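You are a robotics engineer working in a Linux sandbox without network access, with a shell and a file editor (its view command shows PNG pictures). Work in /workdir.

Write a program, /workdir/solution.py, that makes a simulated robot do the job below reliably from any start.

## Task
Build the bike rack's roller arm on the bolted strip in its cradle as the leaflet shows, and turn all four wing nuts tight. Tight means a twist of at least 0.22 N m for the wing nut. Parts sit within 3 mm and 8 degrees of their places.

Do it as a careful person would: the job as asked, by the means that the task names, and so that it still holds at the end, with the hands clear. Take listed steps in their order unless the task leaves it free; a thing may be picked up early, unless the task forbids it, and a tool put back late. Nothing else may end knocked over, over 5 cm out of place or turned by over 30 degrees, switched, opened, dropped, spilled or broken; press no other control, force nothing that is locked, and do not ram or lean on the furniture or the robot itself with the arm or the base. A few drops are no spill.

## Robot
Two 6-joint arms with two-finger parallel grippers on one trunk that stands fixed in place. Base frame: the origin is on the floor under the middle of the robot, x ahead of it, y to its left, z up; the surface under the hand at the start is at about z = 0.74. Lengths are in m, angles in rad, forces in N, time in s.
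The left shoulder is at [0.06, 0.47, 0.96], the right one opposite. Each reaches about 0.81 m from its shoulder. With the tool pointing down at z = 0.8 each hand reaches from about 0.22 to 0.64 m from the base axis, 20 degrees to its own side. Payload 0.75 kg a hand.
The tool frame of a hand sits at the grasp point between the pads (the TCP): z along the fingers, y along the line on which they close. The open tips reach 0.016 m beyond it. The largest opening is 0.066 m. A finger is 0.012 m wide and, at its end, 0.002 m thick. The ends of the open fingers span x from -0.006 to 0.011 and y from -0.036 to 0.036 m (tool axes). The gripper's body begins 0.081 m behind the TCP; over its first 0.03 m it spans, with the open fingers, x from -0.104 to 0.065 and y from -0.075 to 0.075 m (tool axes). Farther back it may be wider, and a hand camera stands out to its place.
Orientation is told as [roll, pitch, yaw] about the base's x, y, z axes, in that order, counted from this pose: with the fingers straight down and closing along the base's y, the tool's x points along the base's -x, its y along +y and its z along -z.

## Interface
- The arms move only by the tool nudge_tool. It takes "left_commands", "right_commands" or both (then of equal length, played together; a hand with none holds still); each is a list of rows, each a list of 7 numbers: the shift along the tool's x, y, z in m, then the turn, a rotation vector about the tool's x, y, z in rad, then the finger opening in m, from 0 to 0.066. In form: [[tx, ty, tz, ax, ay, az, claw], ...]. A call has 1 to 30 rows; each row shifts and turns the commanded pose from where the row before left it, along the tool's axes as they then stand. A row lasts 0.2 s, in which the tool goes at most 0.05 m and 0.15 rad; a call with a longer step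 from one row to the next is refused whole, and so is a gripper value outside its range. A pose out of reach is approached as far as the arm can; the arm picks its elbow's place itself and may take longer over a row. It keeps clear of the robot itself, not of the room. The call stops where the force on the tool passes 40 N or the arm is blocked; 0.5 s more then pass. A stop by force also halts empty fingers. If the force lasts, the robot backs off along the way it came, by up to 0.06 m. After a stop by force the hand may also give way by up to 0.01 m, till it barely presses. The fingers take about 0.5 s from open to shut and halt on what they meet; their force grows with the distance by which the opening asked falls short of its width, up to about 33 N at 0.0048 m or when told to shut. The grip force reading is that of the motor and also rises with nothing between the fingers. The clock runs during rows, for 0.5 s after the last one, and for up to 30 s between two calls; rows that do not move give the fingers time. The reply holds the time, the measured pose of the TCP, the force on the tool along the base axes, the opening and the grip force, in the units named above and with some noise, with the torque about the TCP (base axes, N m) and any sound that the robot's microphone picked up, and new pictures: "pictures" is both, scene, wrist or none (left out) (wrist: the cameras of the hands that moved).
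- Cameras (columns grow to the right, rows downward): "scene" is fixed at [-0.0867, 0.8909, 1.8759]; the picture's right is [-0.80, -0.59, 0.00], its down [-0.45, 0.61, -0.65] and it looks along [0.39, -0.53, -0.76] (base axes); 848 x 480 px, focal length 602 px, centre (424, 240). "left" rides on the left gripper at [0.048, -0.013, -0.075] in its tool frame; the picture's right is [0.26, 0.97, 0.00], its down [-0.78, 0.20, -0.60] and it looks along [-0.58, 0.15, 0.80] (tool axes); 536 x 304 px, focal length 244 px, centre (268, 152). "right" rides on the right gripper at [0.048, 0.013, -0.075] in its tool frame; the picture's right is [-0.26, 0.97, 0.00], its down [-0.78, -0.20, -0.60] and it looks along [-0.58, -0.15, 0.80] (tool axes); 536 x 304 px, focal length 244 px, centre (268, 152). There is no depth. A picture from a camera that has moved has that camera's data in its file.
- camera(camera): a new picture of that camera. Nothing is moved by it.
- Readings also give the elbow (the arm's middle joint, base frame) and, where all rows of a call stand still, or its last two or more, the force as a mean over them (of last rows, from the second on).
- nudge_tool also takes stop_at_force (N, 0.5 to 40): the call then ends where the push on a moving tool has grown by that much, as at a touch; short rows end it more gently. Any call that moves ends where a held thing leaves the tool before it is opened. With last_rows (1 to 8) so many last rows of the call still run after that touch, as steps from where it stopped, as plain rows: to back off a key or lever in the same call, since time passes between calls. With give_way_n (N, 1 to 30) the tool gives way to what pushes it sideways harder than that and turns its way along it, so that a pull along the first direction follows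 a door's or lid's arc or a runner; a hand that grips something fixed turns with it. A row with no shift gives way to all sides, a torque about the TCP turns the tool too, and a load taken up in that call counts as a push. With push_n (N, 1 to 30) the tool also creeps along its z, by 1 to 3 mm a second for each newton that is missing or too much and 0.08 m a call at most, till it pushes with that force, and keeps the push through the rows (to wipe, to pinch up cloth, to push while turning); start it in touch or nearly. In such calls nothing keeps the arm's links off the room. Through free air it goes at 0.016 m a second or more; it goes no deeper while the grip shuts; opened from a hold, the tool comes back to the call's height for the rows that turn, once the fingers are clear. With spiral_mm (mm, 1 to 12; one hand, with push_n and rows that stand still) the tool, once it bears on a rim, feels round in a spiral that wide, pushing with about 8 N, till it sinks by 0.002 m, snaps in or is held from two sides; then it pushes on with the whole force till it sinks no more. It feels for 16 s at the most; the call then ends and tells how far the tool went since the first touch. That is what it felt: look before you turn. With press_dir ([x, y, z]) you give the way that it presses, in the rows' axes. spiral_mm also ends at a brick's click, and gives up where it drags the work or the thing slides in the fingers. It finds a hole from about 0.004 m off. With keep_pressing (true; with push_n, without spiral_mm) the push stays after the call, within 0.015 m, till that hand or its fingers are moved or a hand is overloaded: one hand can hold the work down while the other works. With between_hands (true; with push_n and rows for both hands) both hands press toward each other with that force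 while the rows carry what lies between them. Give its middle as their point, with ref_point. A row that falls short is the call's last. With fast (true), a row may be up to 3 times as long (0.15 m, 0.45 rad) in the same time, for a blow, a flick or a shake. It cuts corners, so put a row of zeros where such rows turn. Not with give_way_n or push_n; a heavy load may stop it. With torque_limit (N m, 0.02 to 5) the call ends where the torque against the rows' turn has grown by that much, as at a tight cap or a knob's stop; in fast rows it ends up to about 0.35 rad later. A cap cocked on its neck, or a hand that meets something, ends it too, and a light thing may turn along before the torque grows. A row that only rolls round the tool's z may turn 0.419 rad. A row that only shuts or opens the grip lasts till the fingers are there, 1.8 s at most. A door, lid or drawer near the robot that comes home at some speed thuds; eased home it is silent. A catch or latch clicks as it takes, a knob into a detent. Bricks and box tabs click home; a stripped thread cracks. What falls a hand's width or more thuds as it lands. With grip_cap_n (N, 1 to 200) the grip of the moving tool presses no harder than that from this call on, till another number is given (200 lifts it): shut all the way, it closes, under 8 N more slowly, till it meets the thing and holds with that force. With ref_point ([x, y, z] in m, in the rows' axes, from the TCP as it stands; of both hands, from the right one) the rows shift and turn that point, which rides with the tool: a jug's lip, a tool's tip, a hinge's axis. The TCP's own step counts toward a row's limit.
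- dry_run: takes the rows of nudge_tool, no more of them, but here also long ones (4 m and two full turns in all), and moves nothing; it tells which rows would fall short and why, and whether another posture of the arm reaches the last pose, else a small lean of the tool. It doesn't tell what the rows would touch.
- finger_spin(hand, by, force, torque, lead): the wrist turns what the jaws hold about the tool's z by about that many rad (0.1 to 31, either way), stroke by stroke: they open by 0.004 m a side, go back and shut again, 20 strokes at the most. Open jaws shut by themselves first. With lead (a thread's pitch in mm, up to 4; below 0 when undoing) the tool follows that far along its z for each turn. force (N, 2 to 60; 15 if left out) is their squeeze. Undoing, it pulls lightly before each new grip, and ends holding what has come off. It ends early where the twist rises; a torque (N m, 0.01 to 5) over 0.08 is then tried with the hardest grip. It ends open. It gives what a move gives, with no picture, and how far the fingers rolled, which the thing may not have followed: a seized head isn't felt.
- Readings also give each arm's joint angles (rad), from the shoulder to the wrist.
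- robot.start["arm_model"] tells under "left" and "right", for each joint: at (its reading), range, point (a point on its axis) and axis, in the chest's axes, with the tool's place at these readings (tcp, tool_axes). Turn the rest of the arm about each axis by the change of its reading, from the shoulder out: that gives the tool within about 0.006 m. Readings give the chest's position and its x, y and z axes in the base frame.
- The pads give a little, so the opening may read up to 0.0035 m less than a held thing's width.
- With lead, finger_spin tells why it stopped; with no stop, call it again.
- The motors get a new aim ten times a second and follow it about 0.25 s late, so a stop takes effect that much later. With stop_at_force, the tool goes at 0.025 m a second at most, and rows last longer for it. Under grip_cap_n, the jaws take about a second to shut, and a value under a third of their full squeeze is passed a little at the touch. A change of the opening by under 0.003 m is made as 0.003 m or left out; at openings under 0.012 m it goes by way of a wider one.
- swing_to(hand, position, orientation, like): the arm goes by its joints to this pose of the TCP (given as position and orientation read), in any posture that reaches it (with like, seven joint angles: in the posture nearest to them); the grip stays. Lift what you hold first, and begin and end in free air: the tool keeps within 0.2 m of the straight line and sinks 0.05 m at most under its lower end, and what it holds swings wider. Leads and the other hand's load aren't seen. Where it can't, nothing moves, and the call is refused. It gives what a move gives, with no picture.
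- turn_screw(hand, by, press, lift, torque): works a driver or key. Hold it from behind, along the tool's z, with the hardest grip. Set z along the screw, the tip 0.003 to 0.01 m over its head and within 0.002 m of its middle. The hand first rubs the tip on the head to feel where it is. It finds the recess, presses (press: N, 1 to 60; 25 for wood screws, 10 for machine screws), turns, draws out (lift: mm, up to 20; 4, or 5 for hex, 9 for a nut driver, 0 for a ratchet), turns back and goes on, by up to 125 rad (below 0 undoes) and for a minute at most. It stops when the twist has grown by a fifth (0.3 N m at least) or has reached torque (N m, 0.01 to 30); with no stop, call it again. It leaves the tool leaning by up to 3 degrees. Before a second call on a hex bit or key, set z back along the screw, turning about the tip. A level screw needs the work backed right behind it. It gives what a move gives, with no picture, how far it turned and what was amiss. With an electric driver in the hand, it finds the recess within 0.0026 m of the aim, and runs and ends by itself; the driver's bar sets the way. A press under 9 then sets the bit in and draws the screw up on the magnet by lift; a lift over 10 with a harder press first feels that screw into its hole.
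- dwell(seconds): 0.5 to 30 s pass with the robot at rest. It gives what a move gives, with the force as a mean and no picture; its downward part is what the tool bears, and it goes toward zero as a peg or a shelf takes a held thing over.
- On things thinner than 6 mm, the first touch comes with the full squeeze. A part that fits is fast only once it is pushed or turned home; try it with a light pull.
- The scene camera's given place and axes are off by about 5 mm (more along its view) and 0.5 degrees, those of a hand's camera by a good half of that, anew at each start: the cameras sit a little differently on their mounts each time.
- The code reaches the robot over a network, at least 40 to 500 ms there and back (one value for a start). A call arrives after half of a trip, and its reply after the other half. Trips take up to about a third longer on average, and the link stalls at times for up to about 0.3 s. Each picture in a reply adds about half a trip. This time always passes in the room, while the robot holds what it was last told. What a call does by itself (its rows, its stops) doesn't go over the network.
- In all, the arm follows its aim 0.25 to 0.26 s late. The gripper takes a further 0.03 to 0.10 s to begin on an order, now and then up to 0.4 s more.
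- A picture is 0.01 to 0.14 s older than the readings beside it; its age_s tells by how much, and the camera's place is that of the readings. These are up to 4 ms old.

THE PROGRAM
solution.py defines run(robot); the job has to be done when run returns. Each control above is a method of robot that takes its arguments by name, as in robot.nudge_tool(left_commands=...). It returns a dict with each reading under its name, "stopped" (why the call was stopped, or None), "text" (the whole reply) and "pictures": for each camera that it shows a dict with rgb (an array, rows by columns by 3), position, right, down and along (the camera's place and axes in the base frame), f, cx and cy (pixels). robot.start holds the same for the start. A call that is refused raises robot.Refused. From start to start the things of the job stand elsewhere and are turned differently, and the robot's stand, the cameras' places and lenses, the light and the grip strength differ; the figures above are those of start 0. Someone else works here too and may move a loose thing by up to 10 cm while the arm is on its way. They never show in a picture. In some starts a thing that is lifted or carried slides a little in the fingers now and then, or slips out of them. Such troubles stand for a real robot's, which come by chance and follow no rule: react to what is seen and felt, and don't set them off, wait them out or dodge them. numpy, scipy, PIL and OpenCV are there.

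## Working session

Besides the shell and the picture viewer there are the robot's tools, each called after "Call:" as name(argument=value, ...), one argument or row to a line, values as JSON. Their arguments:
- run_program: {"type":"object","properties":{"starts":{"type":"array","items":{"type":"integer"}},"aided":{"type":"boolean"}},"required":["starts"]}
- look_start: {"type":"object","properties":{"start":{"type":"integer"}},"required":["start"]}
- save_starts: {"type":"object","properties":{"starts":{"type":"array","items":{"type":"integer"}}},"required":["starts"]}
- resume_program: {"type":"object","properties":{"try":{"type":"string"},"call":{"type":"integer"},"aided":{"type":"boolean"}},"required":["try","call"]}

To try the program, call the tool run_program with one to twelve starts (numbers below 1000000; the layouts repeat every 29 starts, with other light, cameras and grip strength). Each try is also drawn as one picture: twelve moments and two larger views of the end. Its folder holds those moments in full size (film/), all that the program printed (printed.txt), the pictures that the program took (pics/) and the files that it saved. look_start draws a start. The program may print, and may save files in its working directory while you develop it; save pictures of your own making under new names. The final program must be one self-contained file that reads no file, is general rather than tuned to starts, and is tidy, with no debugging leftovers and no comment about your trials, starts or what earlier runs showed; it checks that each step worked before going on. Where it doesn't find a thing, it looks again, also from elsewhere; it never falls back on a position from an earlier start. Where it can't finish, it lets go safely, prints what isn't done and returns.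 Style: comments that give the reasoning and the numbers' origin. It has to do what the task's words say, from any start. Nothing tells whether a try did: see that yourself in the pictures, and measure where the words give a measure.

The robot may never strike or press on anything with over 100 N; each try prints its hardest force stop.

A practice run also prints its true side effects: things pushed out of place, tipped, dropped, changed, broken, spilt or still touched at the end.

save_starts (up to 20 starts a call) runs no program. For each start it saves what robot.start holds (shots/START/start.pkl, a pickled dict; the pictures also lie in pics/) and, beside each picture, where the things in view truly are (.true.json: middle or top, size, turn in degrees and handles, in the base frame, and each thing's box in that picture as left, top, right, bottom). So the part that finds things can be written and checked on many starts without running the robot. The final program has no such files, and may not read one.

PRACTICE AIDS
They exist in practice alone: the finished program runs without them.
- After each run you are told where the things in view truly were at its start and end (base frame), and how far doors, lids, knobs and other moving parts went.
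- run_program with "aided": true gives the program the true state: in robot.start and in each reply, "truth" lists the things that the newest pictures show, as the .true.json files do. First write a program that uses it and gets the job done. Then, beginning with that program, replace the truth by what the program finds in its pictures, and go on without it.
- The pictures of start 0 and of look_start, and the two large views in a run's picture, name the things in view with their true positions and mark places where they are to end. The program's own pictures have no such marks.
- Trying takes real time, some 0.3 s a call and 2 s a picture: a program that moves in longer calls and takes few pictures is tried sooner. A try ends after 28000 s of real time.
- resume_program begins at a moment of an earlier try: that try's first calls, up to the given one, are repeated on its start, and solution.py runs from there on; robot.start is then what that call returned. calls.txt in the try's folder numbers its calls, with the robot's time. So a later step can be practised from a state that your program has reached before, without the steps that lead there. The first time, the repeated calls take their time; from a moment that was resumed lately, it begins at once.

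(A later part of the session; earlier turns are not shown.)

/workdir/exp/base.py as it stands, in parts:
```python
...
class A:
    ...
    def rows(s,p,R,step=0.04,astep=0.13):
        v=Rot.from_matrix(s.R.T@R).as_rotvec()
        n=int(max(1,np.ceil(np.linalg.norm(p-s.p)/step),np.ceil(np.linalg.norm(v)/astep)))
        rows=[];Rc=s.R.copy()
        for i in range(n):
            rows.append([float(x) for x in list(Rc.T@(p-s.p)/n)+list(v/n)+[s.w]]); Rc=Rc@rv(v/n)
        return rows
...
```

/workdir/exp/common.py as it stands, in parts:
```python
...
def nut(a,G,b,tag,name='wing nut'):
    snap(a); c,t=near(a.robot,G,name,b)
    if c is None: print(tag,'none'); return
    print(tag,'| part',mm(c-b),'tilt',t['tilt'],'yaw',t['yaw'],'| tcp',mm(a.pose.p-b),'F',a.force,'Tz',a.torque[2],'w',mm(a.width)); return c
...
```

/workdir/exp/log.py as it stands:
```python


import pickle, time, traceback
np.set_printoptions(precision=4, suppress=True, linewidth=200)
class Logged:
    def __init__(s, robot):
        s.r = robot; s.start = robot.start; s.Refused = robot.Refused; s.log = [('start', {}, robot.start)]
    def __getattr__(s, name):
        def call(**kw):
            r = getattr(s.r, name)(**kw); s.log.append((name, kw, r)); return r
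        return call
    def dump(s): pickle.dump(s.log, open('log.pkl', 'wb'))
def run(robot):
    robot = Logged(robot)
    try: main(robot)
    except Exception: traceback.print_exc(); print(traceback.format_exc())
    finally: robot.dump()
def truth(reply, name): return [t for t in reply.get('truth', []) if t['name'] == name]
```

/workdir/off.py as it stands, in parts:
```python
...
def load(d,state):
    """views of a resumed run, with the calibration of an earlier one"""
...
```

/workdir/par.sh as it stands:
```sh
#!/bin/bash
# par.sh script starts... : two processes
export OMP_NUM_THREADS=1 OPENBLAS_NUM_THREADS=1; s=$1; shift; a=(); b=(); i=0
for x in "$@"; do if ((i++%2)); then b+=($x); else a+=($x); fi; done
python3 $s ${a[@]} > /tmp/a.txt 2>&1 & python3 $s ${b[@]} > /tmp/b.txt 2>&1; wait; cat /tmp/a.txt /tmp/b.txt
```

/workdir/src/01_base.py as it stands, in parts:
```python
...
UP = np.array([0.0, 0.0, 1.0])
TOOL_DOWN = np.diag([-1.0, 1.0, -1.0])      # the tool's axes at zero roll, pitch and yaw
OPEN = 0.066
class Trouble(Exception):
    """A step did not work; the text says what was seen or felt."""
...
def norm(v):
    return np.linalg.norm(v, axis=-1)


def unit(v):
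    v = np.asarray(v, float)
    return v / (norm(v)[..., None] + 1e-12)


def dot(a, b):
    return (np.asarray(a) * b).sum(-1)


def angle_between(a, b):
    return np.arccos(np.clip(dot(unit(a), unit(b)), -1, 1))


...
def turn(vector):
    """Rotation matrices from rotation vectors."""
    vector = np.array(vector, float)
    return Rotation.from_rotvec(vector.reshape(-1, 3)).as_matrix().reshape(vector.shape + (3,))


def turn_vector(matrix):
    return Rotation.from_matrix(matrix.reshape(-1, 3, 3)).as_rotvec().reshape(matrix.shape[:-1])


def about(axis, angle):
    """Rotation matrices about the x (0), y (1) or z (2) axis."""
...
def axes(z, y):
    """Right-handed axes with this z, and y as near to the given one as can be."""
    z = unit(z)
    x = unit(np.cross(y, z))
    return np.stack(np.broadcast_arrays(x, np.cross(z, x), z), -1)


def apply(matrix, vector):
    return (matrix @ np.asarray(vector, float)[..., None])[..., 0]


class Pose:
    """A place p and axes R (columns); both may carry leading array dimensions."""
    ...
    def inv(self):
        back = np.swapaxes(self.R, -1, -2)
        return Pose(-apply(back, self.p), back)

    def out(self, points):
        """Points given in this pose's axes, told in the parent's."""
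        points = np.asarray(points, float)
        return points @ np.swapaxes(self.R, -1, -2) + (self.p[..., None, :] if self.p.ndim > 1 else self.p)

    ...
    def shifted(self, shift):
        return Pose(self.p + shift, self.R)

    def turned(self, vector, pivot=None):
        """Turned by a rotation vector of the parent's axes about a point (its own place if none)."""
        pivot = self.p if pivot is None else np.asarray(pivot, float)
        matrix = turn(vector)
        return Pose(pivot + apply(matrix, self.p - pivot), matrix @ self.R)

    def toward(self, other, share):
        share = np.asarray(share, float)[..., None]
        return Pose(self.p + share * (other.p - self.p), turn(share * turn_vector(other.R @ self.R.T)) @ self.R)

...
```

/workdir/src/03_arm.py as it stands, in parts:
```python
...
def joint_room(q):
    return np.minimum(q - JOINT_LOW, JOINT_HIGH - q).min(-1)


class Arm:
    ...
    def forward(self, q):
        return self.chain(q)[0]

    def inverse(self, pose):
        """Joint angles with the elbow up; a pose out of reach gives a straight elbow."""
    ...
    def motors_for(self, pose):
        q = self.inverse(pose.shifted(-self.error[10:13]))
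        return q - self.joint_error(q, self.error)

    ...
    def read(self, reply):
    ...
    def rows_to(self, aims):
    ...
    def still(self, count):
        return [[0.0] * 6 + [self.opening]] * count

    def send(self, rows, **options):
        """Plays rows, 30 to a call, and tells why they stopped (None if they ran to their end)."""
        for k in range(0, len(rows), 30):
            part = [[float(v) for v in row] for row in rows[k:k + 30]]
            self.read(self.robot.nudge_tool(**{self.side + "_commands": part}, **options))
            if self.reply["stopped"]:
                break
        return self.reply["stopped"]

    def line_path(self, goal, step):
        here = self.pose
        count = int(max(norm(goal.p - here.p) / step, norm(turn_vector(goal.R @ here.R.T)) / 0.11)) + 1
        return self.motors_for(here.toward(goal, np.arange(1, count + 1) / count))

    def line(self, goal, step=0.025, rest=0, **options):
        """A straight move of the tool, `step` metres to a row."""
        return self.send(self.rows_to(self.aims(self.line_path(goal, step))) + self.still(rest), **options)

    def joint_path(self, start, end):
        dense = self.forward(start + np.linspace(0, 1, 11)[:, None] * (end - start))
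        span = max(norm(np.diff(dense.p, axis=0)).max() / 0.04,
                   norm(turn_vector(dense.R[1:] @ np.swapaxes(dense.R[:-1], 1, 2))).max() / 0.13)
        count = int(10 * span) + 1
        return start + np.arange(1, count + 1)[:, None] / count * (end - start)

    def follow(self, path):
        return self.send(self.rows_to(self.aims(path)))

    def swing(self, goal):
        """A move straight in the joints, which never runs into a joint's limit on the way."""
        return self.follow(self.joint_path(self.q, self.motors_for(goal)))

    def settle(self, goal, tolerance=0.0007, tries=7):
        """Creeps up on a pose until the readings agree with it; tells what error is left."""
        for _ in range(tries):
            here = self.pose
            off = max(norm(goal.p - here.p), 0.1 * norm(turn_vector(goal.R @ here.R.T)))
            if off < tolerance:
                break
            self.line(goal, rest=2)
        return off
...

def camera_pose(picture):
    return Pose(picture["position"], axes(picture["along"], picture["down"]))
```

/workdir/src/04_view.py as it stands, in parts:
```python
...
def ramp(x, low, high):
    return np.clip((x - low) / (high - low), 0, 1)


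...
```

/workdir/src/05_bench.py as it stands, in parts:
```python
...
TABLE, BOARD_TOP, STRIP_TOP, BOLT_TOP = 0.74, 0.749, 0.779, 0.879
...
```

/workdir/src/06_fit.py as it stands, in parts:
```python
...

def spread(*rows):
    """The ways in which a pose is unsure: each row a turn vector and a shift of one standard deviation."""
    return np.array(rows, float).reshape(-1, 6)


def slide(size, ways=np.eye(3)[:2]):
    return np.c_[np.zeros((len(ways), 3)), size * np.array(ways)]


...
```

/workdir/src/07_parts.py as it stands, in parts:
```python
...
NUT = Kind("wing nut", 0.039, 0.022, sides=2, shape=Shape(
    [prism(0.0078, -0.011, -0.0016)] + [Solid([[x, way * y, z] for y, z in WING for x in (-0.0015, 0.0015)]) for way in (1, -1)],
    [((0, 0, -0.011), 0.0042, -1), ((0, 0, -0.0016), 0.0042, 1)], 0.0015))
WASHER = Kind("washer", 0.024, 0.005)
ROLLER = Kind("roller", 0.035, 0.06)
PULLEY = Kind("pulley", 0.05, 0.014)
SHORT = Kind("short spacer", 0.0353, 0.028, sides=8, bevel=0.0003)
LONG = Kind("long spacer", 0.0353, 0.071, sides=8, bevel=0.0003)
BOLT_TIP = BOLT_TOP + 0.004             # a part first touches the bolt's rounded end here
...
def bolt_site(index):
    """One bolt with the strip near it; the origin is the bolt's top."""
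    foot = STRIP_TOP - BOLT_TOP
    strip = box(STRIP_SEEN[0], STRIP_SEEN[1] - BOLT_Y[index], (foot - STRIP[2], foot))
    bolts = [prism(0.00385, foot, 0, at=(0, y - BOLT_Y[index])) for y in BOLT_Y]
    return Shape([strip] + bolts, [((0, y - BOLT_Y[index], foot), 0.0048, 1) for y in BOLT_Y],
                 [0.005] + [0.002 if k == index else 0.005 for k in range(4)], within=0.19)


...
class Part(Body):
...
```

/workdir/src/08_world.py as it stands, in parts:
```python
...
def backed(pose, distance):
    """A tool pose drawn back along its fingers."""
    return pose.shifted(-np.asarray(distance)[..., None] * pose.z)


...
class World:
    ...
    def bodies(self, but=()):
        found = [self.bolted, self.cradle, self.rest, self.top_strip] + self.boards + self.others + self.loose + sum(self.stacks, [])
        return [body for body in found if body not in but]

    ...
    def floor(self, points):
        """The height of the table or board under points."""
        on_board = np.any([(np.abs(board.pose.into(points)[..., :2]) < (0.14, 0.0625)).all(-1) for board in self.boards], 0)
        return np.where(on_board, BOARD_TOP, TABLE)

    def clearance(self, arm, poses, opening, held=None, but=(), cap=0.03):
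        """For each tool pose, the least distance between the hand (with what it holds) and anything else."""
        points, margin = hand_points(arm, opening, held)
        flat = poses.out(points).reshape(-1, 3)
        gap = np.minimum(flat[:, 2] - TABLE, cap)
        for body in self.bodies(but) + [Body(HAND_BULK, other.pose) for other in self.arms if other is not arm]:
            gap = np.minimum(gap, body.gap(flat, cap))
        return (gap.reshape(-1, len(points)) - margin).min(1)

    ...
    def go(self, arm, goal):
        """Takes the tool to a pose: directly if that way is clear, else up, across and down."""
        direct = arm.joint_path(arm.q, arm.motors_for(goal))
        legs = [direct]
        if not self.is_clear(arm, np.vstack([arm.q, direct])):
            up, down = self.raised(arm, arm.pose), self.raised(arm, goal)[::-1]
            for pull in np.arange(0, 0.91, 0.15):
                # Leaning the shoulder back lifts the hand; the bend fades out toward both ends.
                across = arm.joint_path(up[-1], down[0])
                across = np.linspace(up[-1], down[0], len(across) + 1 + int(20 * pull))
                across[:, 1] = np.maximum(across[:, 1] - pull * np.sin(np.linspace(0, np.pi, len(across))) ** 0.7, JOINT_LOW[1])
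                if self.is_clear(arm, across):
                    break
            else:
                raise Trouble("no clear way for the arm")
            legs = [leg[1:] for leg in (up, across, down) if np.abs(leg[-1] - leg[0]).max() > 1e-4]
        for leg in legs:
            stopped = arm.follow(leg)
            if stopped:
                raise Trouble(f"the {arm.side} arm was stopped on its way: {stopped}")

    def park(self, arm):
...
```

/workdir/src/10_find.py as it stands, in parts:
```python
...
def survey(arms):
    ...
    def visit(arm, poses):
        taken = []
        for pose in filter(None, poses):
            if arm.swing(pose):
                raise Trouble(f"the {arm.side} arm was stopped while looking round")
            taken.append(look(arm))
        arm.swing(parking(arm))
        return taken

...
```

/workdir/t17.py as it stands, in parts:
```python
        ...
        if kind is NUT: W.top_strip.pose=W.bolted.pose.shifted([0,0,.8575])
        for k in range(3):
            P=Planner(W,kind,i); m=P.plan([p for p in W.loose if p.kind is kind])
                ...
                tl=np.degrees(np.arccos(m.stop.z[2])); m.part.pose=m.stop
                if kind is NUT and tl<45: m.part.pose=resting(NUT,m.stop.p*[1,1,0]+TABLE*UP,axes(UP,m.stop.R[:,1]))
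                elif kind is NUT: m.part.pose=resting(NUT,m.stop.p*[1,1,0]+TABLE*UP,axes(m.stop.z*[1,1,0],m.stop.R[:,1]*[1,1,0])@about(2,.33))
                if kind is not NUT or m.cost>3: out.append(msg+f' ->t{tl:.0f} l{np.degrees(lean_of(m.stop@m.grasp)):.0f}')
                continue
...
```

View /workdir/pics/v.png

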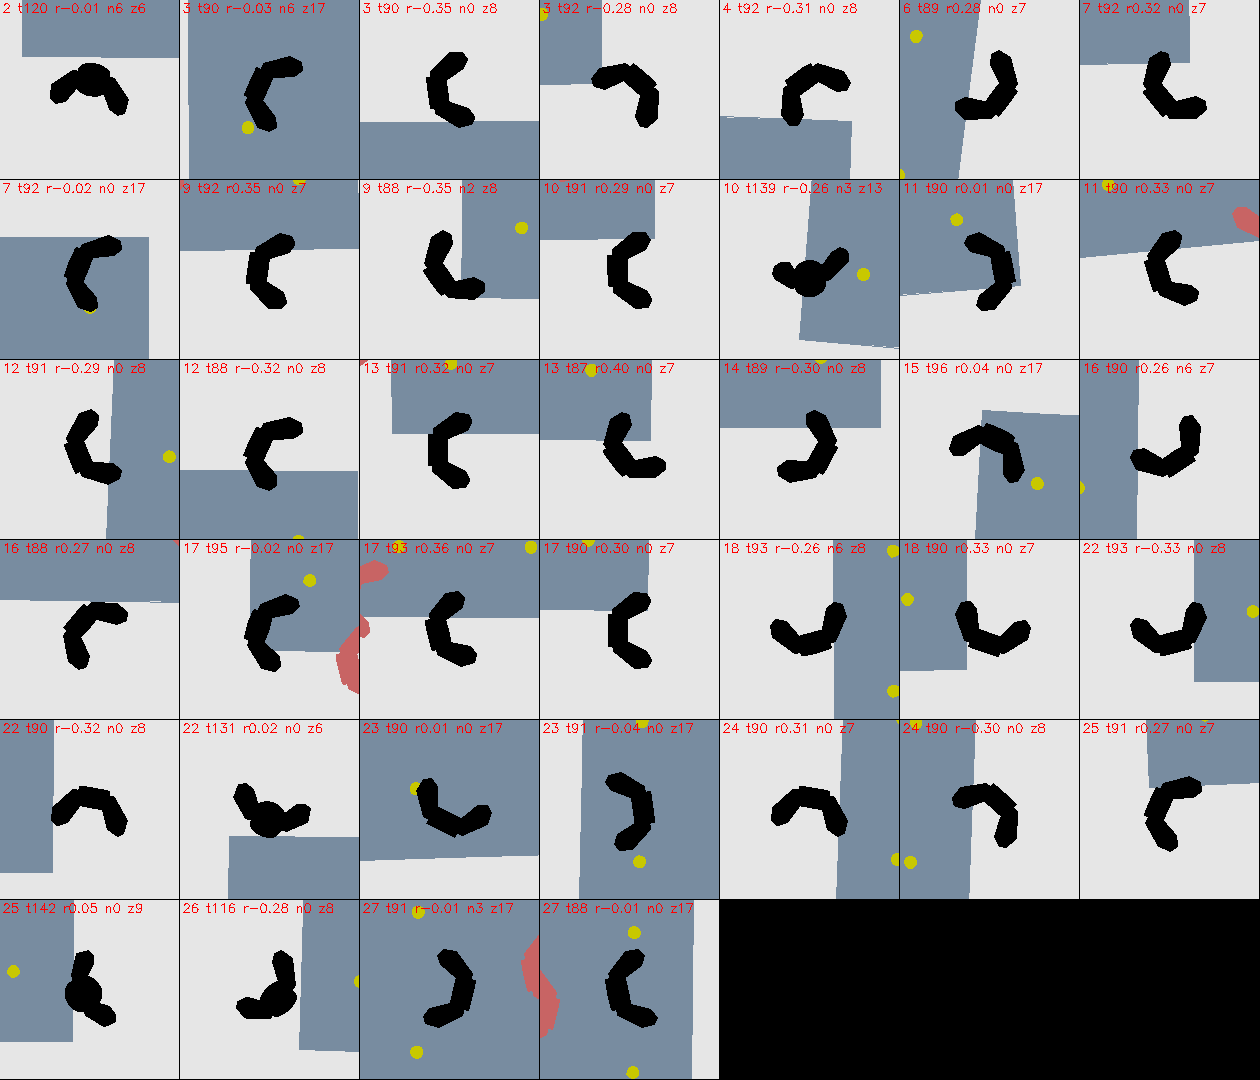

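```bash
cd /workdir; cat > src/09_plan.py <<'E'


# ---------------------------------------------------------------- choosing grasps

PAD_X = 0.003           # the middle of the fingertips, along the tool's x
NO_WAY = np.inf         # the cost of what can't be done
PUT_DOWN = 1.2          # the cost of putting a part down on the way; a grasp without any drawback costs 0
# Where a nut can be pinched, in its axes: the middle, the way its hub or wing runs, and the width there.
PINCHES = [((0, 0, -0.0063), (0, 1, 0), 0.016)] + [((0, way * 0.0125, 0), (0, way * 0.56, 0.83), 0.01) for way in (1, -1)]


def opening_for(width):
    return min(width + 0.012, OPEN)


def lean_of(poses):
    return angle_between(poses.z, -UP)


def pad_margin(points):
    """How far inside a fingertip's outline points of the tool's axes lie."""
    x, back = points[..., 0], 0.0157 - points[..., 2]
    return np.min([back, 0.008 + 0.2 * back - x, x + 0.0016 + 0.36 * back], 0)


def wing_cost(grasps):
    """The more of both wing tips the pads cover, the firmer a nut sits in them."""
    tips = [[x, way * 0.0193, z] for way in (1, -1) for x in (-0.001, 0.001) for z in np.linspace(0.002, 0.008, 5)]
    covered = ramp(pad_margin(grasps.inv().out(tips)), -0.0005, 0.002).reshape(-1, 2, 10).mean(2).min(1)
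    return np.where(covered > 0.3, 2 * (1 - covered) ** 2 + 0.5 * np.abs(grasps.R[:, 0, 1]), NO_WAY)


def reach_cost(arm, poses, rise):
    """What it costs an arm to work at these poses and to rise from them: nothing while its joints are well inside their limits."""
    low, high = (arm.inverse(poses.shifted(height * UP)) - arm.error[:6] for height in (0, rise))
    room = np.minimum(joint_room(low), joint_room(high) + 0.08)
    smooth = np.abs(high - low)[..., 3] < 0.9
    return np.where((room > 0.02) & smooth, 4 * np.maximum(0.22 - room, 0), NO_WAY)


def table_cost(arm, tools):
    """The same for poses near the table, where upright fingers that close level are best."""
    cost = reach_cost(arm, tools, 0.1) + 0.8 * lean_of(tools) ** 2 + 2 * tools.R[..., 2, 1] ** 2
    return np.where(arm.room(backed(tools, 0.045)) > 0, cost, NO_WAY)


def resting(kind, foot, turned):
    """The pose of a part with these axes that touches a level surface, its middle over a point of it."""
    return Pose(foot - (kind.shape.corners @ turned[2]).min() * UP, turned)


class Grasps:
    """All ways to hold a kind of part, as tool poses in the part's axes. The fingers always close across the
    hole's axis, so that the hole stays free; a nut is held by its wing tips. A `style` is a lean of the fingers
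    against that axis with a place of the pads on the part. Turns of the part multiply each style."""

    def __init__(self, kind):
        end = kind.length / 2
        # A hold: the height on the part, the place on the pads (the tool's x and z) that meets it there, and a cost.
        if kind is NUT:
            holds = [(0.005, PAD_X + x, z, 0.0) for x in (-0.0025, 0, 0.0025) for z in (0.0125, 0.0095, 0.0065)]
        elif end < 0.01:
            holds = [(0.0, PAD_X, 0.0135, 0.3), (0.0, PAD_X, 0.0105, 0.0)]
        else:
            upper = max(end - 0.014, 0.0)
            holds = [(upper, PAD_X, 0.002, 0.0), (upper, PAD_X, 0.008, 0.15), (upper, PAD_X, 0.012, 0.7), (end - 0.008, PAD_X, 0.008, 0.35)]
        lean, height, x, z, cost = np.array([(a, *hold) for a in np.radians(np.arange(-120, 121, 7.5)) for hold in holds]).T
        tool = about(1, -lean) @ TOOL_DOWN
        self.styles = Pose(height[:, None] * UP - apply(tool, np.c_[x, 0 * x, z]), tool)
        if kind is NUT:     # friction holds a nut whose wings are askew by 10 degrees
            turns = about(2, np.add.outer([0, np.pi], [-0.17, 0, 0.17]).ravel())
        else:
            turns = about(2, np.linspace(0, 2 * np.pi, 8 if kind.sides == 8 else 36, endpoint=False))
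            turns = np.vstack([turns, about(0, np.pi) @ turns])
        self.style, which = (index.ravel() for index in np.indices((len(lean), len(turns))))
        self.turn = turns[which]
        self.poses = Pose(np.zeros(3), self.turn) @ self.styles[self.style]
        self.cost = cost[self.style]


GRASPS = {kind: Grasps(kind) for kind in (WASHER, ROLLER, PULLEY, SHORT, LONG, NUT)}


class Move:
    """A part with the arm that takes it, the grasp (the tool's pose in the part's axes), the width that the fingers
    close on, and the pose at which it is put down (None: on the bolt)."""

    def __init__(self, cost, part=None, arm=None, grasp=None, width=None, stop=None):
        self.cost, self.part, self.arm, self.grasp, self.width, self.stop = cost, part, arm, grasp, width, stop


class Planner:
    """Weighs the ways to get a part of one kind from where it lies onto a bolt."""

    def __init__(self, world, kind, index):
        self.world, self.kind, self.index, self.grasps = world, kind, index, GRASPS[kind]
        self.style_cost = functools.cache(lambda arm, style: self.setting(arm, self.grasps.styles[style], 4)[0])
        self.least_cost = functools.cache(lambda arm: self.hovers(arm, self.grasps.styles[:, None])[1].min(1))

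    def options(self, arm, pose):
        """The grasps that an arm can reach on a part lying at this pose: their numbers, the tool's poses, and a first cost."""
        index = np.flatnonzero(self.grasps.poses.z @ pose.R[2] < -0.5)
        tools, short = self.world.on_floor(pose @ self.grasps.poses[index], opening_for(self.kind.width))
        cost = table_cost(arm, tools) + self.grasps.cost[index] + (wing_cost(pose.inv() @ tools) if self.kind is NUT else 300 * short)
        good = (cost < NO_WAY) & (short < (0.004 if self.kind is NUT else 0.001))
        return index[good], tools[good], cost[good]

    def hovers(self, arm, grasp):
        """The tool poses that hold the part over the bolt, all round it, with a first cost for each."""
        bolt = self.world.bolt(self.index).p
        tools = Pose((*bolt[:2], BOLT_TIP + self.kind.length / 2), about(2, np.arange(48) * np.pi / 24)) @ grasp
        # The camera has to look down at the strip to tell where the bolt is. A nut needs the best of views, as it sits on the tip only.
        sight = (tools.R @ arm.mount.z)[..., 2]
        cost = reach_cost(arm, tools.shifted(-0.008 * UP), 0.045) + 0.35 * lean_of(tools) ** 2 + 4 * np.maximum(sight + 0.35, 0)
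        return tools, np.where((self.kind is NUT) & (lean_of(tools) > 0.7), NO_WAY, cost)

    def setting(self, arm, grasp, tries=8):
        """The best way to set the part, held by this grasp, on the bolt: its cost, the tool's axes, and the height
        to which the part's underside can be lowered."""
        world, kind = self.world, self.kind
        seat = world.seat(self.index, kind)
        tools, cost = self.hovers(arm, grasp)
        drops = np.linspace(0, BOLT_TIP - seat, int((BOLT_TIP - seat) / 0.007) + 2)
        best = (NO_WAY, None, None)
        for k in np.argsort(cost)[:2 * tries:2]:
            if cost[k] >= best[0]:
                break
            down = tools[k].shifted(-drops[:, None] * UP)
            gap = np.minimum(world.clearance(arm, down, opening_for(kind.width)), world.clearance(arm, down, kind.width))
            free = np.logical_and.accumulate((gap > 0.003) & (arm.room(down) > 0)).sum()
            if free and drops[free - 1] >= min(0.018, drops[-1]):
                fall = drops[-1] - drops[free - 1]
                total = cost[k] + 15 * max(fall - 0.02, 0)
                if total < best[0]:
                    best = (total, tools.R[k], seat + fall)
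        return best

    def crowding(self, arm, part, tools, width):
        """The cost of what stands near the hand at these poses on a part, and on its way to them."""
        world, wide = self.world, opening_for(width)
        cost = np.where(world.clearance(arm, tools, wide, but=[part]) > -0.0005, 0.0, NO_WAY)
        # The fingertips may touch the table. With the hand 4 mm higher, what is left near it stands beside it.
        lifted = tools.shifted(0.004 * UP)
        gap = np.full(len(cost), 0.01)
        for poses, opening, but in ((lifted, wide, []), (lifted, width, [part]), (backed(lifted, 0.015), wide, []),
                                    (backed(lifted, 0.04), wide, []), (lifted.shifted(0.02 * UP), wide, [part])):
            live = np.flatnonzero((cost < NO_WAY) & (gap > 0.0012))
            if len(live):
                gap[live] = np.minimum(gap[live], world.clearance(arm, poses[live], opening, but=but))
        return np.where(gap > 0.0012, cost + 250 * np.maximum(0.004 - gap, 0), NO_WAY)

    def direct(self, arm, part, limit):
        """The cheapest grasp on a part that also sets it on the bolt. The dear checks are made in order of promise."""
        index, tools, cost = self.options(arm, part.pose)
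        style = self.grasps.style[index]
        bound = cost + self.least_cost(arm)[style]
        order, best = np.argsort(bound), Move(limit)
        for first in range(0, min(len(order), 800), 20):
            batch = order[first:first + 20]
            batch = batch[bound[batch] < best.cost]
            if len(batch) == 0:
                break
            for k, crowded in zip(batch, self.crowding(arm, part, tools[batch], self.kind.width)):
                if bound[k] + crowded < best.cost and cost[k] + crowded + self.style_cost(arm, style[k]) < best.cost:
                    best = Move(cost[k] + crowded + self.style_cost(arm, style[k]), part, arm, part.pose.inv() @ tools[k], self.kind.width)
        return best

    def onward(self, pose):
        """A first cost of taking the part from this pose to the bolt."""
        options = [(arm, *self.options(arm, pose)) for arm in self.world.arms]
        return min((cost + self.least_cost(arm)[self.grasps.style[index]]).min(initial=NO_WAY) for arm, index, _, cost in options)

    @functools.cached_property
    def stops(self):
        """Poses on the free table at which a part can be put down, with the cost of going on from there."""
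        kind, stops = self.kind, []
        yaws = about(2, np.arange(12) * np.pi / 6)
        for foot in self.world.free_spots(kind.shape.radius * 0.6 + 0.035):
            if kind is NUT:
                # A nut's weight is so low that it falls onto its foot from a tilt of up to 45 degrees.
                onward = min(self.onward(resting(kind, foot, yaw)) for yaw in yaws[:6:2])
                stops += [(onward + extra, resting(kind, foot, yaw @ about(1, tilt)))
                          for yaw in yaws for tilt, extra in ((0, 0), (0.25, 0.05), (0.45, 0.3), (0.6, 0.9))]
            else:
                turns = [yaws[0]] + [yaw @ about(0, np.pi / 2) for yaw in yaws[:6] if kind.length > kind.width]
                stops += [(self.onward(pose), pose) for pose in (resting(kind, foot, turned) for turned in turns)]
        return sorted(stops, key=lambda stop: stop[0])

    def detour(self, arm, part, limit):
        """The cheapest move of a part to a place on the table from which the job goes on well."""
        kind, grasps, best = self.kind, self.grasps, Move(limit)
        index, tools, cost = self.options(arm, part.pose)
        few = np.argsort(cost)[:500]
        if len(few) == 0:
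            return best
        cost[few] += self.crowding(arm, part, tools[few], kind.width)
        # Only the style matters for putting down, so the cheapest grasp of each will do.
        pick, pick_cost = np.zeros(len(grasps.styles.p), int), np.full(len(grasps.styles.p), NO_WAY)
        for k in few[np.argsort(-cost[few])]:
            pick[grasps.style[index[k]]], pick_cost[grasps.style[index[k]]] = k, cost[k] + PUT_DOWN
        for onward, pose in self.stops:
            if onward + pick_cost.min() >= best.cost:
                break
            down, down_tools, down_cost = self.options(arm, pose)
            # Putting down needs less care than taking, so it counts half.
            total = onward + pick_cost[grasps.style[down]] + 0.5 * down_cost
            batch = np.argsort(total)[:12]
            batch = batch[total[batch] < best.cost]
            if len(batch):
                total = total[batch] + 0.5 * self.crowding(arm, Part(kind, pose), down_tools[batch].shifted(0.002 * UP), kind.width)
                if total.min() < best.cost:
                    put = down[batch[total.argmin()]]
                    take = pick[grasps.style[put]]
                    best = Move(total.min(), part, arm, part.pose.inv() @ tools[take], kind.width,
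                                pose @ Pose(R=grasps.turn[put] @ grasps.turn[index[take]].T))
        return best

    def rescue(self, arm, nut, limit):
        """A nut that lies against a peg or over a board's edge can't be taken by its wing tips.
        It is pinched by its hub or by one wing and laid on the free table."""
        world, best = self.world, Move(limit)
        leans = np.radians(np.arange(-40, 41, 10))
        for middle, along, width in PINCHES if self.kind is NUT else ():
            level = axes(-UP, np.outer([1, -1], np.cross(UP, nut.pose.R @ along)))
            turns = (level[:, None, None] @ about(1, leans)[:, None] @ about(0, leans[2:-2])).reshape(-1, 3, 3)
            point = nut.pose.out(middle)
            pads = [[PAD_X + x, 0, z] for x in (-0.002, 0, 0.002) for z in (0.01, 0.013)]
            tools = Pose(np.vstack([point - apply(turns, pad) for pad in pads]), np.vstack([turns] * len(pads)))
            tools = world.on_floor(tools, opening_for(width))[0]
            # Two more moves follow this one. The hub is the surer hold.
            cost = 2 * PUT_DOWN + 0.7 + 80 * (0.016 - width) + table_cost(arm, tools) + 250 * np.maximum(0.004 - pad_margin(tools.inv().out([point])[:, 0]), 0)
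            few = np.argsort(cost)[:120]
            cost = cost[few] + self.crowding(arm, nut, tools[few], width)
            if cost.min() < best.cost:
                best = Move(cost.min(), nut, arm, nut.pose.inv() @ tools[few[cost.argmin()]], width)
        if best.part:
            upright = axes(-UP, (nut.pose @ best.grasp).R[:, 1]) @ best.grasp.R.T
            stops = [resting(NUT, foot, about(2, yaw) @ upright) for foot in world.free_spots(0.05) for yaw in np.arange(8) * np.pi / 4]
            cost = [table_cost(arm, stop @ best.grasp) + abs(norm(stop.p - arm.shoulder) - 0.47) for stop in stops]
            if min(cost, default=NO_WAY) == NO_WAY:
                return Move(limit)
            best.stop = stops[np.argmin(cost)]
        return best

    def plan(self, parts):
        """Chooses one of these parts, an arm and a grasp. If no arm can bring it to the bolt well in one go,
        it also chooses a pose on the table at which the part is to be put down first."""
        best = Move(NO_WAY)
        for way, least in ((self.direct, 0), (self.rescue, 3.1), (self.detour, 2.0)):
            for part, arm in sorted(((part, arm) for part in parts for arm in self.world.arms),
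                                    key=lambda pair: norm(pair[0].pose.p - pair[1].shoulder)):
                if best.cost > least + part.failures:
                    move = way(arm, part, best.cost - part.failures)
                    if move.part:
                        best, move.cost = move, move.cost + part.failures
        return best
E
python - <<'E'
s=open('/workdir/src/08_world.py').read()
s=s.replace('''    def clearance(self''','''    def on_floor(self, tools, opening):
        """Tool poses raised until no fingertip is in the table or a board, and by how much."""
        tips = tools.out([[x, way * (opening / 2 + y), 0.016] for x in (-0.0016, 0.008) for y in (0, 0.0028) for way in (1, -1)])
        rise = np.maximum((self.floor(tips) - tips[..., 2]).max(-1), 0)
        return tools.shifted(rise[..., None] * UP), rise

    def free_spots(self, room):
        """Points of the table in front of the cradle with this much room round them."""
        points = self.cradle.pose.out([[x, y, TABLE] for x in (-0.11, -0.16) for y in np.arange(-0.3, 0.31, 0.05)])
        return points[np.min([body.gap(points + 0.005 * UP, 0.1) for body in self.bodies()], 0) > room]

    def clearance(self''')
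open('/workdir/src/08_world.py','w').write(s)
t=open('/workdir/t17.py').read()
t=t.replace("if kind is NUT and tl<45:","if m.width!=kind.width: msg+=' R%.0f'%(m.width*1e3)\n                if kind is NUT and tl<45:").replace("@about(2,.33)","").replace("range(3)","range(4)").replace("m.cost>3:","m.cost>3.6:")
open('/workdir/t17.py','w').write(t)
E
./par.sh t17.py 0 1 3 5 9 13 14 17
```

```text
0 88s rolle3 r c4.2 @[ 0.69 -0.19] t92 pl37 ->t90 l30; wing 2 r c3.8 @[ 0.4  -0.19] t89 pl20 R16 ->t109 l0
3 56s 
9 50s wing 2 r c3.8 @[ 0.36 -0.25] t88 pl0 R10 ->t88 l0
14 59s 
1 106s 
5 57s short2 l c1.6 @[0.54 0.25] t26 pl19 ->t0 l45
13 112s wing 2 r c4.1 @[ 0.25 -0.61] t87 pl10 R10 ->t78 l0
17 98s wing 2 l c3.7 @[0.35 0.53] t93 pl10 R16 ->t103 l0
```

```bash
cd /workdir; (./par.sh t17.py 2 4 6 7 8 10 11 12 15 16 18 19 20 21 22 23 24 25 26 27 28 > cache/plan_all.txt 2>&1 &) ; ls exp runs | tr '\n' ' '; grep -l "Fit(" exp/*.py t*.py; cat exp/e12.py; cat t15.py | head -40
```

```text
exp: base.py common.py e1.py e10.py e11.py e12.py e13.py e2.py e3.py e4.py e5.py e6.py e7.py e8.py e9.py log.py  runs: 003_start0 004_start3 005_start3 006_start3 007_start0 007_start13 007_start26 008_start1 009_start1 010_start1 011_start1 012_start1 013_start1 014_start1 015_start1 016_start1 017_start0 017_start1 017_start2 017_start3 017_start4 017_start5 017_start6 017_start7 017_start8 017_start9 018_start10 018_start11 018_start12 018_start13 018_start14 018_start15 018_start16 018_start17 018_start18 018_start19 019_start20 019_start21 019_start22 019_start23 019_start24 019_start25 019_start26 019_start27 019_start28 t11.py
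t12.py
t13.py
t15.py
t16.py
t21.py
t26.py
t27.py
t28.py
def main(robot):
    arms,B,G=restore(robot,'/workdir/runs/008_start1/state.pkl'); l,r=arms
    # left camera looks level at the right gripper
    z=unit([.25,-1,-.45]); l.swing(Pose((.33,.13,1.06),axes(z,[1,0,0])))
    print(l.room(Pose((.33,.13,1.06),axes(z,[1,0,0]))))
    for h in(0,.8,1.57,-1.57):
        r.swing(Pose((.38,-.13,.98),about(2,h)@TOOL_DOWN)); r.send(r.still(1)); snap(l)
    park(r)
    for y in (.2,):
        l.swing(Pose((.4,.3,1.05),about(2,-.6)@about(1,-.3)@TOOL_DOWN)); snap(l)
        l.swing(Pose((.6,.42,1.0),about(2,-1.3)@about(1,-.4)@TOOL_DOWN)); snap(l)
from off import *
out=[]
for run,idx,K,name,which in (('009',0,WASHER,'nylon washer',[4,5,6,8,9]),('011',3,NUT,'wing nut',[1,2,3,4,5,6,7]),('013',3,NUT,'wing nut',[1,8,9])):
    arms,B,G,V=load(f'runs/{run}_start1','runs/008_start1')
    for k in which:
        v=V[k]; b=B.bolt(idx); t=min((t for t in v.truth if t['name']==name),key=lambda t:norm(G.out(t['centre'])-v.tool.p)); c=G.out(t['centre'])
        R=v.tool.R@TOOL_DOWN@about(2,np.pi/2); t0=time.time()
        H=Fit(Body(K.shape,Pose(v.tool.out([.003,0,.012]),R)),[v],[slide(.003,v.tool.R.T[[0,2]]),slide(.0004,v.tool.R.T[[1]]),twist(.15,v.tool.R.T[[1]]),twist(.03,v.tool.R.T[[0,2]])])
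        S=Fit(Body(BOLT_SITES[idx],Pose(b,B.frame(0).R)),[v],[slide(.002,np.eye(3)),twist(.006,np.eye(3))],[Body(K.shape,H.pose)])
        print(run,k,'bolt',mm(S.pose.p-b),round(S.share,2),'| hand',mm(v.tool.into(H.pose.p)),np.degrees(turn_vector(v.tool.R.T@H.pose.R@R.T@v.tool.R))[:2].round(),round(H.share,2),'rel',mm(H.pose.p-S.pose.p),'truez',mm(c-b)[2])
        if k in(4,6): out.append(show(v,[H,S],v.tool.out([.003,0,.04]),75,2))
tile(out,6)
```

```bash
cd /workdir
python - <<'E'
s=open('src/03_arm.py').read()
old=s[s.index("    def send(self"):s.index("def camera_pose")]
new='''    def send(self, rows, **options):
        return play({self: rows}, **options)

    def joint_path(self, start, end):
        dense = self.forward(start + np.linspace(0, 1, 11)[:, None] * (end - start))
        span = max(norm(np.diff(dense.p, axis=0)).max() / 0.04,
                   norm(turn_vector(dense.R[1:] @ np.swapaxes(dense.R[:-1], 1, 2))).max() / 0.13)
        count = int(10 * span) + 1
        return start + np.arange(1, count + 1)[:, None] / count * (end - start)

    def follow(self, path):
        self.send(self.rows_to(self.aims(path)))

    def swing(self, goal):
        """A move straight in the joints, which never runs into a joint's limit on the way."""
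        self.follow(self.joint_path(self.q, self.motors_for(goal)))


def play(rows, may_stop=False, **options):
    """Plays each arm's rows, 30 to a call. A stop is trouble unless it is expected; then it is told."""
    count = max(map(len, rows.values()))
    for k in range(0, count, 30):
        commands = {arm.side + "_commands": np.array(own + arm.still(count - len(own)))[k:k + 30].tolist() for arm, own in rows.items()}
        reply = next(iter(rows)).robot.nudge_tool(**commands, **options)
        for arm in rows:
            arm.read(reply)
        if reply["stopped"] and not may_stop:
            raise Trouble(f"a move was stopped: {reply['stopped']}")
        if reply["stopped"]:
            break
    return reply["stopped"]


class Hands:
    """Fine moves of one hand, or of both with one thing between them. Goals are lists of poses, one for each hand."""

    def __init__(self, *arms):
        self.arms = arms

    @property
    def poses(self):
        return [arm.pose for arm in self.arms]

    def grip(self, opening):
        for arm in self.arms:
            arm.opening = float(opening)
        play({arm: arm.still(1) for arm in self.arms})

    def line(self, goals, step=0.025):
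        """A straight move, `step` metres to a row."""
        count = 1 + int(max(max(norm(goal.p - here.p) / step, norm(turn_vector(goal.R @ here.R.T)) / 0.11)
                            for here, goal in zip(self.poses, goals)))
        play({arm: arm.rows_to(arm.aims(arm.motors_for(arm.pose.toward(goal, np.arange(1, count + 1) / count))))
              for arm, goal in zip(self.arms, goals)})

    def shift(self, shift, step=0.025):
        self.line([pose.shifted(shift) for pose in self.poses], step)

    def within_play(self, goals):
        """Two hands on one thing can't change their distance or turn on their own, and must not keep trying to."""
        if len(self.arms) == 1 or self.arms[0].held is None:
            return goals
        a, b = self.poses
        apart = unit(a.p - b.p)
        stretch = (goals[0].p - goals[1].p - a.p + b.p) @ apart * apart / 2
        return [Pose(goals[0].p - stretch, a.R), Pose(goals[1].p + stretch, b.R)]

    def creep(self, goals, ways, tolerance=0.0007):
        """Comes up to the goals along `ways` in short steps, each of which also corrects the error across.
        Joints that keep their direction follow within 0.6 mm, whereas one that reverses lags by millimetres."""
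        ways = np.broadcast_to(ways, (len(goals), 3))
        for _ in range(16):
            aims = self.within_play(goals)
            off = np.array([aim.p - pose.p for aim, pose in zip(aims, self.poses)])
            ahead, across = dot(off, ways).max(), norm(np.cross(off, ways)).max()
            if ahead < 0.0008 and across < tolerance:
                break
            if ahead < -0.0015:
                left = 0.005
            else:
                left = max(0.5 * ahead - 0.001, min(1.5 * across, ahead - 0.001) if across > tolerance else 0, 0)
            self.line([aim.shifted(-left * way) for aim, way in zip(aims, ways)], 0.008)
        dbg("creep", _, across=across, ahead=ahead)

    def press(self, distance, most=0.006, step=0.002):
        """Sinks blindly until it has gone the distance or lags `most` behind; the soft arm presses with
        about 0.6 N for each millimetre of lag. Tells how far each hand went."""
        start, asked = np.array([pose.p[2] for pose in self.poses]), 0.0
        while True:
            gone = start - [pose.p[2] for pose in self.poses]
            more = np.clip(distance + 0.0005 - gone, 0, step)
            if gone.min() > distance - 0.0005 or np.max(asked - gone) > most:
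                return gone
            asked = asked + more
            self.line([pose.shifted(-own * UP) for pose, own in zip(self.poses, more)], 0.006)


'''
s=s.replace(old,new)
open('src/03_arm.py','w').write(s)

s=open('src/08_world.py').read()
s=s.replace('''            stopped = arm.follow(leg)
            if stopped:
                raise Trouble(f"the {arm.side} arm was stopped on its way: {stopped}")
''','''            arm.follow(leg)
''')
open('src/08_world.py','w').write(s)
s=open('src/10_find.py').read()
s=s.replace('''            if arm.swing(pose):
                raise Trouble(f"the {arm.side} arm was stopped while looking round")
''','''            arm.swing(pose)
''')
open('src/10_find.py','w').write(s)
s=open('src/06_fit.py').read()
s=s.replace(s[s.index("def spread"):s.index("def slide")],"")
s=s.replace('''def slide(size, ways=np.eye(3)[:2]):
''','''def slide(size, ways=np.eye(3)[:2]):
    """Ways in which a pose is unsure: each row a turn vector and a shift of one standard deviation."""
''')
open('src/06_fit.py','w').write(s)
E
cat cache/plan_all.txt; python - <<'E'
import pickle
L=pickle.load(open('/workdir/runs/013_start1/log.pkl','rb'))
seen=set()
for n,k,r in L[1:]:
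    if r.get('stopped') and r['stopped'][:30] not in seen: seen.add(r['stopped'][:30]); print(n,r['stopped'][:300])
print([k for k in L[5][2].keys()])
for n,k,r in L[::-1]:
    if r.get('truth'): print([t for t in r['truth'] if t['name']=='wing nut'][:1]); break
E
```

```text
nudge_tool stopped in row 3 (right hand): the held thing left the tool; the commanded pose is now the measured one
['stopped', 'text', 'time_s', 'left_position', 'left_orientation', 'left_force', 'left_mean force', 'left_wrist_torque', 'left_width', 'left_grasp_force', 'left_joint angles', 'left_elbow', 'right_position', 'right_orientation', 'right_force', 'right_mean force', 'right_wrist_torque', 'right_width', 'right_grasp_force', 'right_joint angles', 'right_elbow', "right joints allow a turn about the tool's z of", 'chest position', 'chest axes', 'truth', 'pictures']
[{'name': 'wing nut', 'centre': [0.346, 0.476, 0.757], 'size': [0.039, 0.016, 0.022], 'yaw': -63.0, 'tilt': 90, 'foot_top_z': [0.749, 0.765]}]
```

```bash
cd /workdir; df -h . | tail -1; du -sh runs cache; ls runs/017_start1 runs/017_start1/pics | head -20; sed -n 1,12p runs/017_start1/calls.txt; cat par.sh b.sh; ls runs/013_start1/pics | head -5; python - <<'E'
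import pickle
L=pickle.load(open('/workdir/runs/017_start1/log.pkl','rb')); print([i for i,(n,k,r) in enumerate(L) if r.get('pictures')][:8])
L=pickle.load(open('/workdir/runs/013_start1/log.pkl','rb')); print([i for i,(n,k,r) in enumerate(L) if r.get('pictures')][:8])
E
```

```text
/dev/vda        252G  3.1G   79G   4% /
1.1G	runs
469M	cache
runs/017_start1:
calls.txt
film
film.png
log.pkl
pics
printed.txt
solution.py
state.pkl

runs/017_start1/pics:
000_left.json
000_left.png
000_right.json
000_right.png
000_scene.json
000_scene.png
006_left.json
006_left.png
009_left.json
1 2.5 s nudge_tool
2 5.4 s nudge_tool
3 6.2 s nudge_tool
4 8.4 s nudge_tool
5 9.3 s nudge_tool
6 11.0 s nudge_tool
7 11.8 s nudge_tool
8 13.8 s nudge_tool
9 14.7 s nudge_tool
10 17.1 s nudge_tool
11 17.9 s nudge_tool
12 20.1 s nudge_tool
#!/bin/bash
# par.sh script starts... : two processes
export OMP_NUM_THREADS=1 OPENBLAS_NUM_THREADS=1; s=$1; shift; a=(); b=(); i=0
for x in "$@"; do if ((i++%2)); then b+=($x); else a+=($x); fi; done
python3 $s ${a[@]} > /tmp/a.txt 2>&1 & python3 $s ${b[@]} > /tmp/b.txt 2>&1; wait; cat /tmp/a.txt /tmp/b.txt
#!/bin/bash
cat src/*.py exp/log.py exp/common.py exp/$1.py > solution.py && python3 -m py_compile solution.py && echo built $1
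169_right.json
169_right.png
170_right.json
170_right.png
172_right.json
[0, 5, 7, 9, 11, 13, 15, 19]
[0, 1, 3, 5, 8, 15, 17, 19]
```

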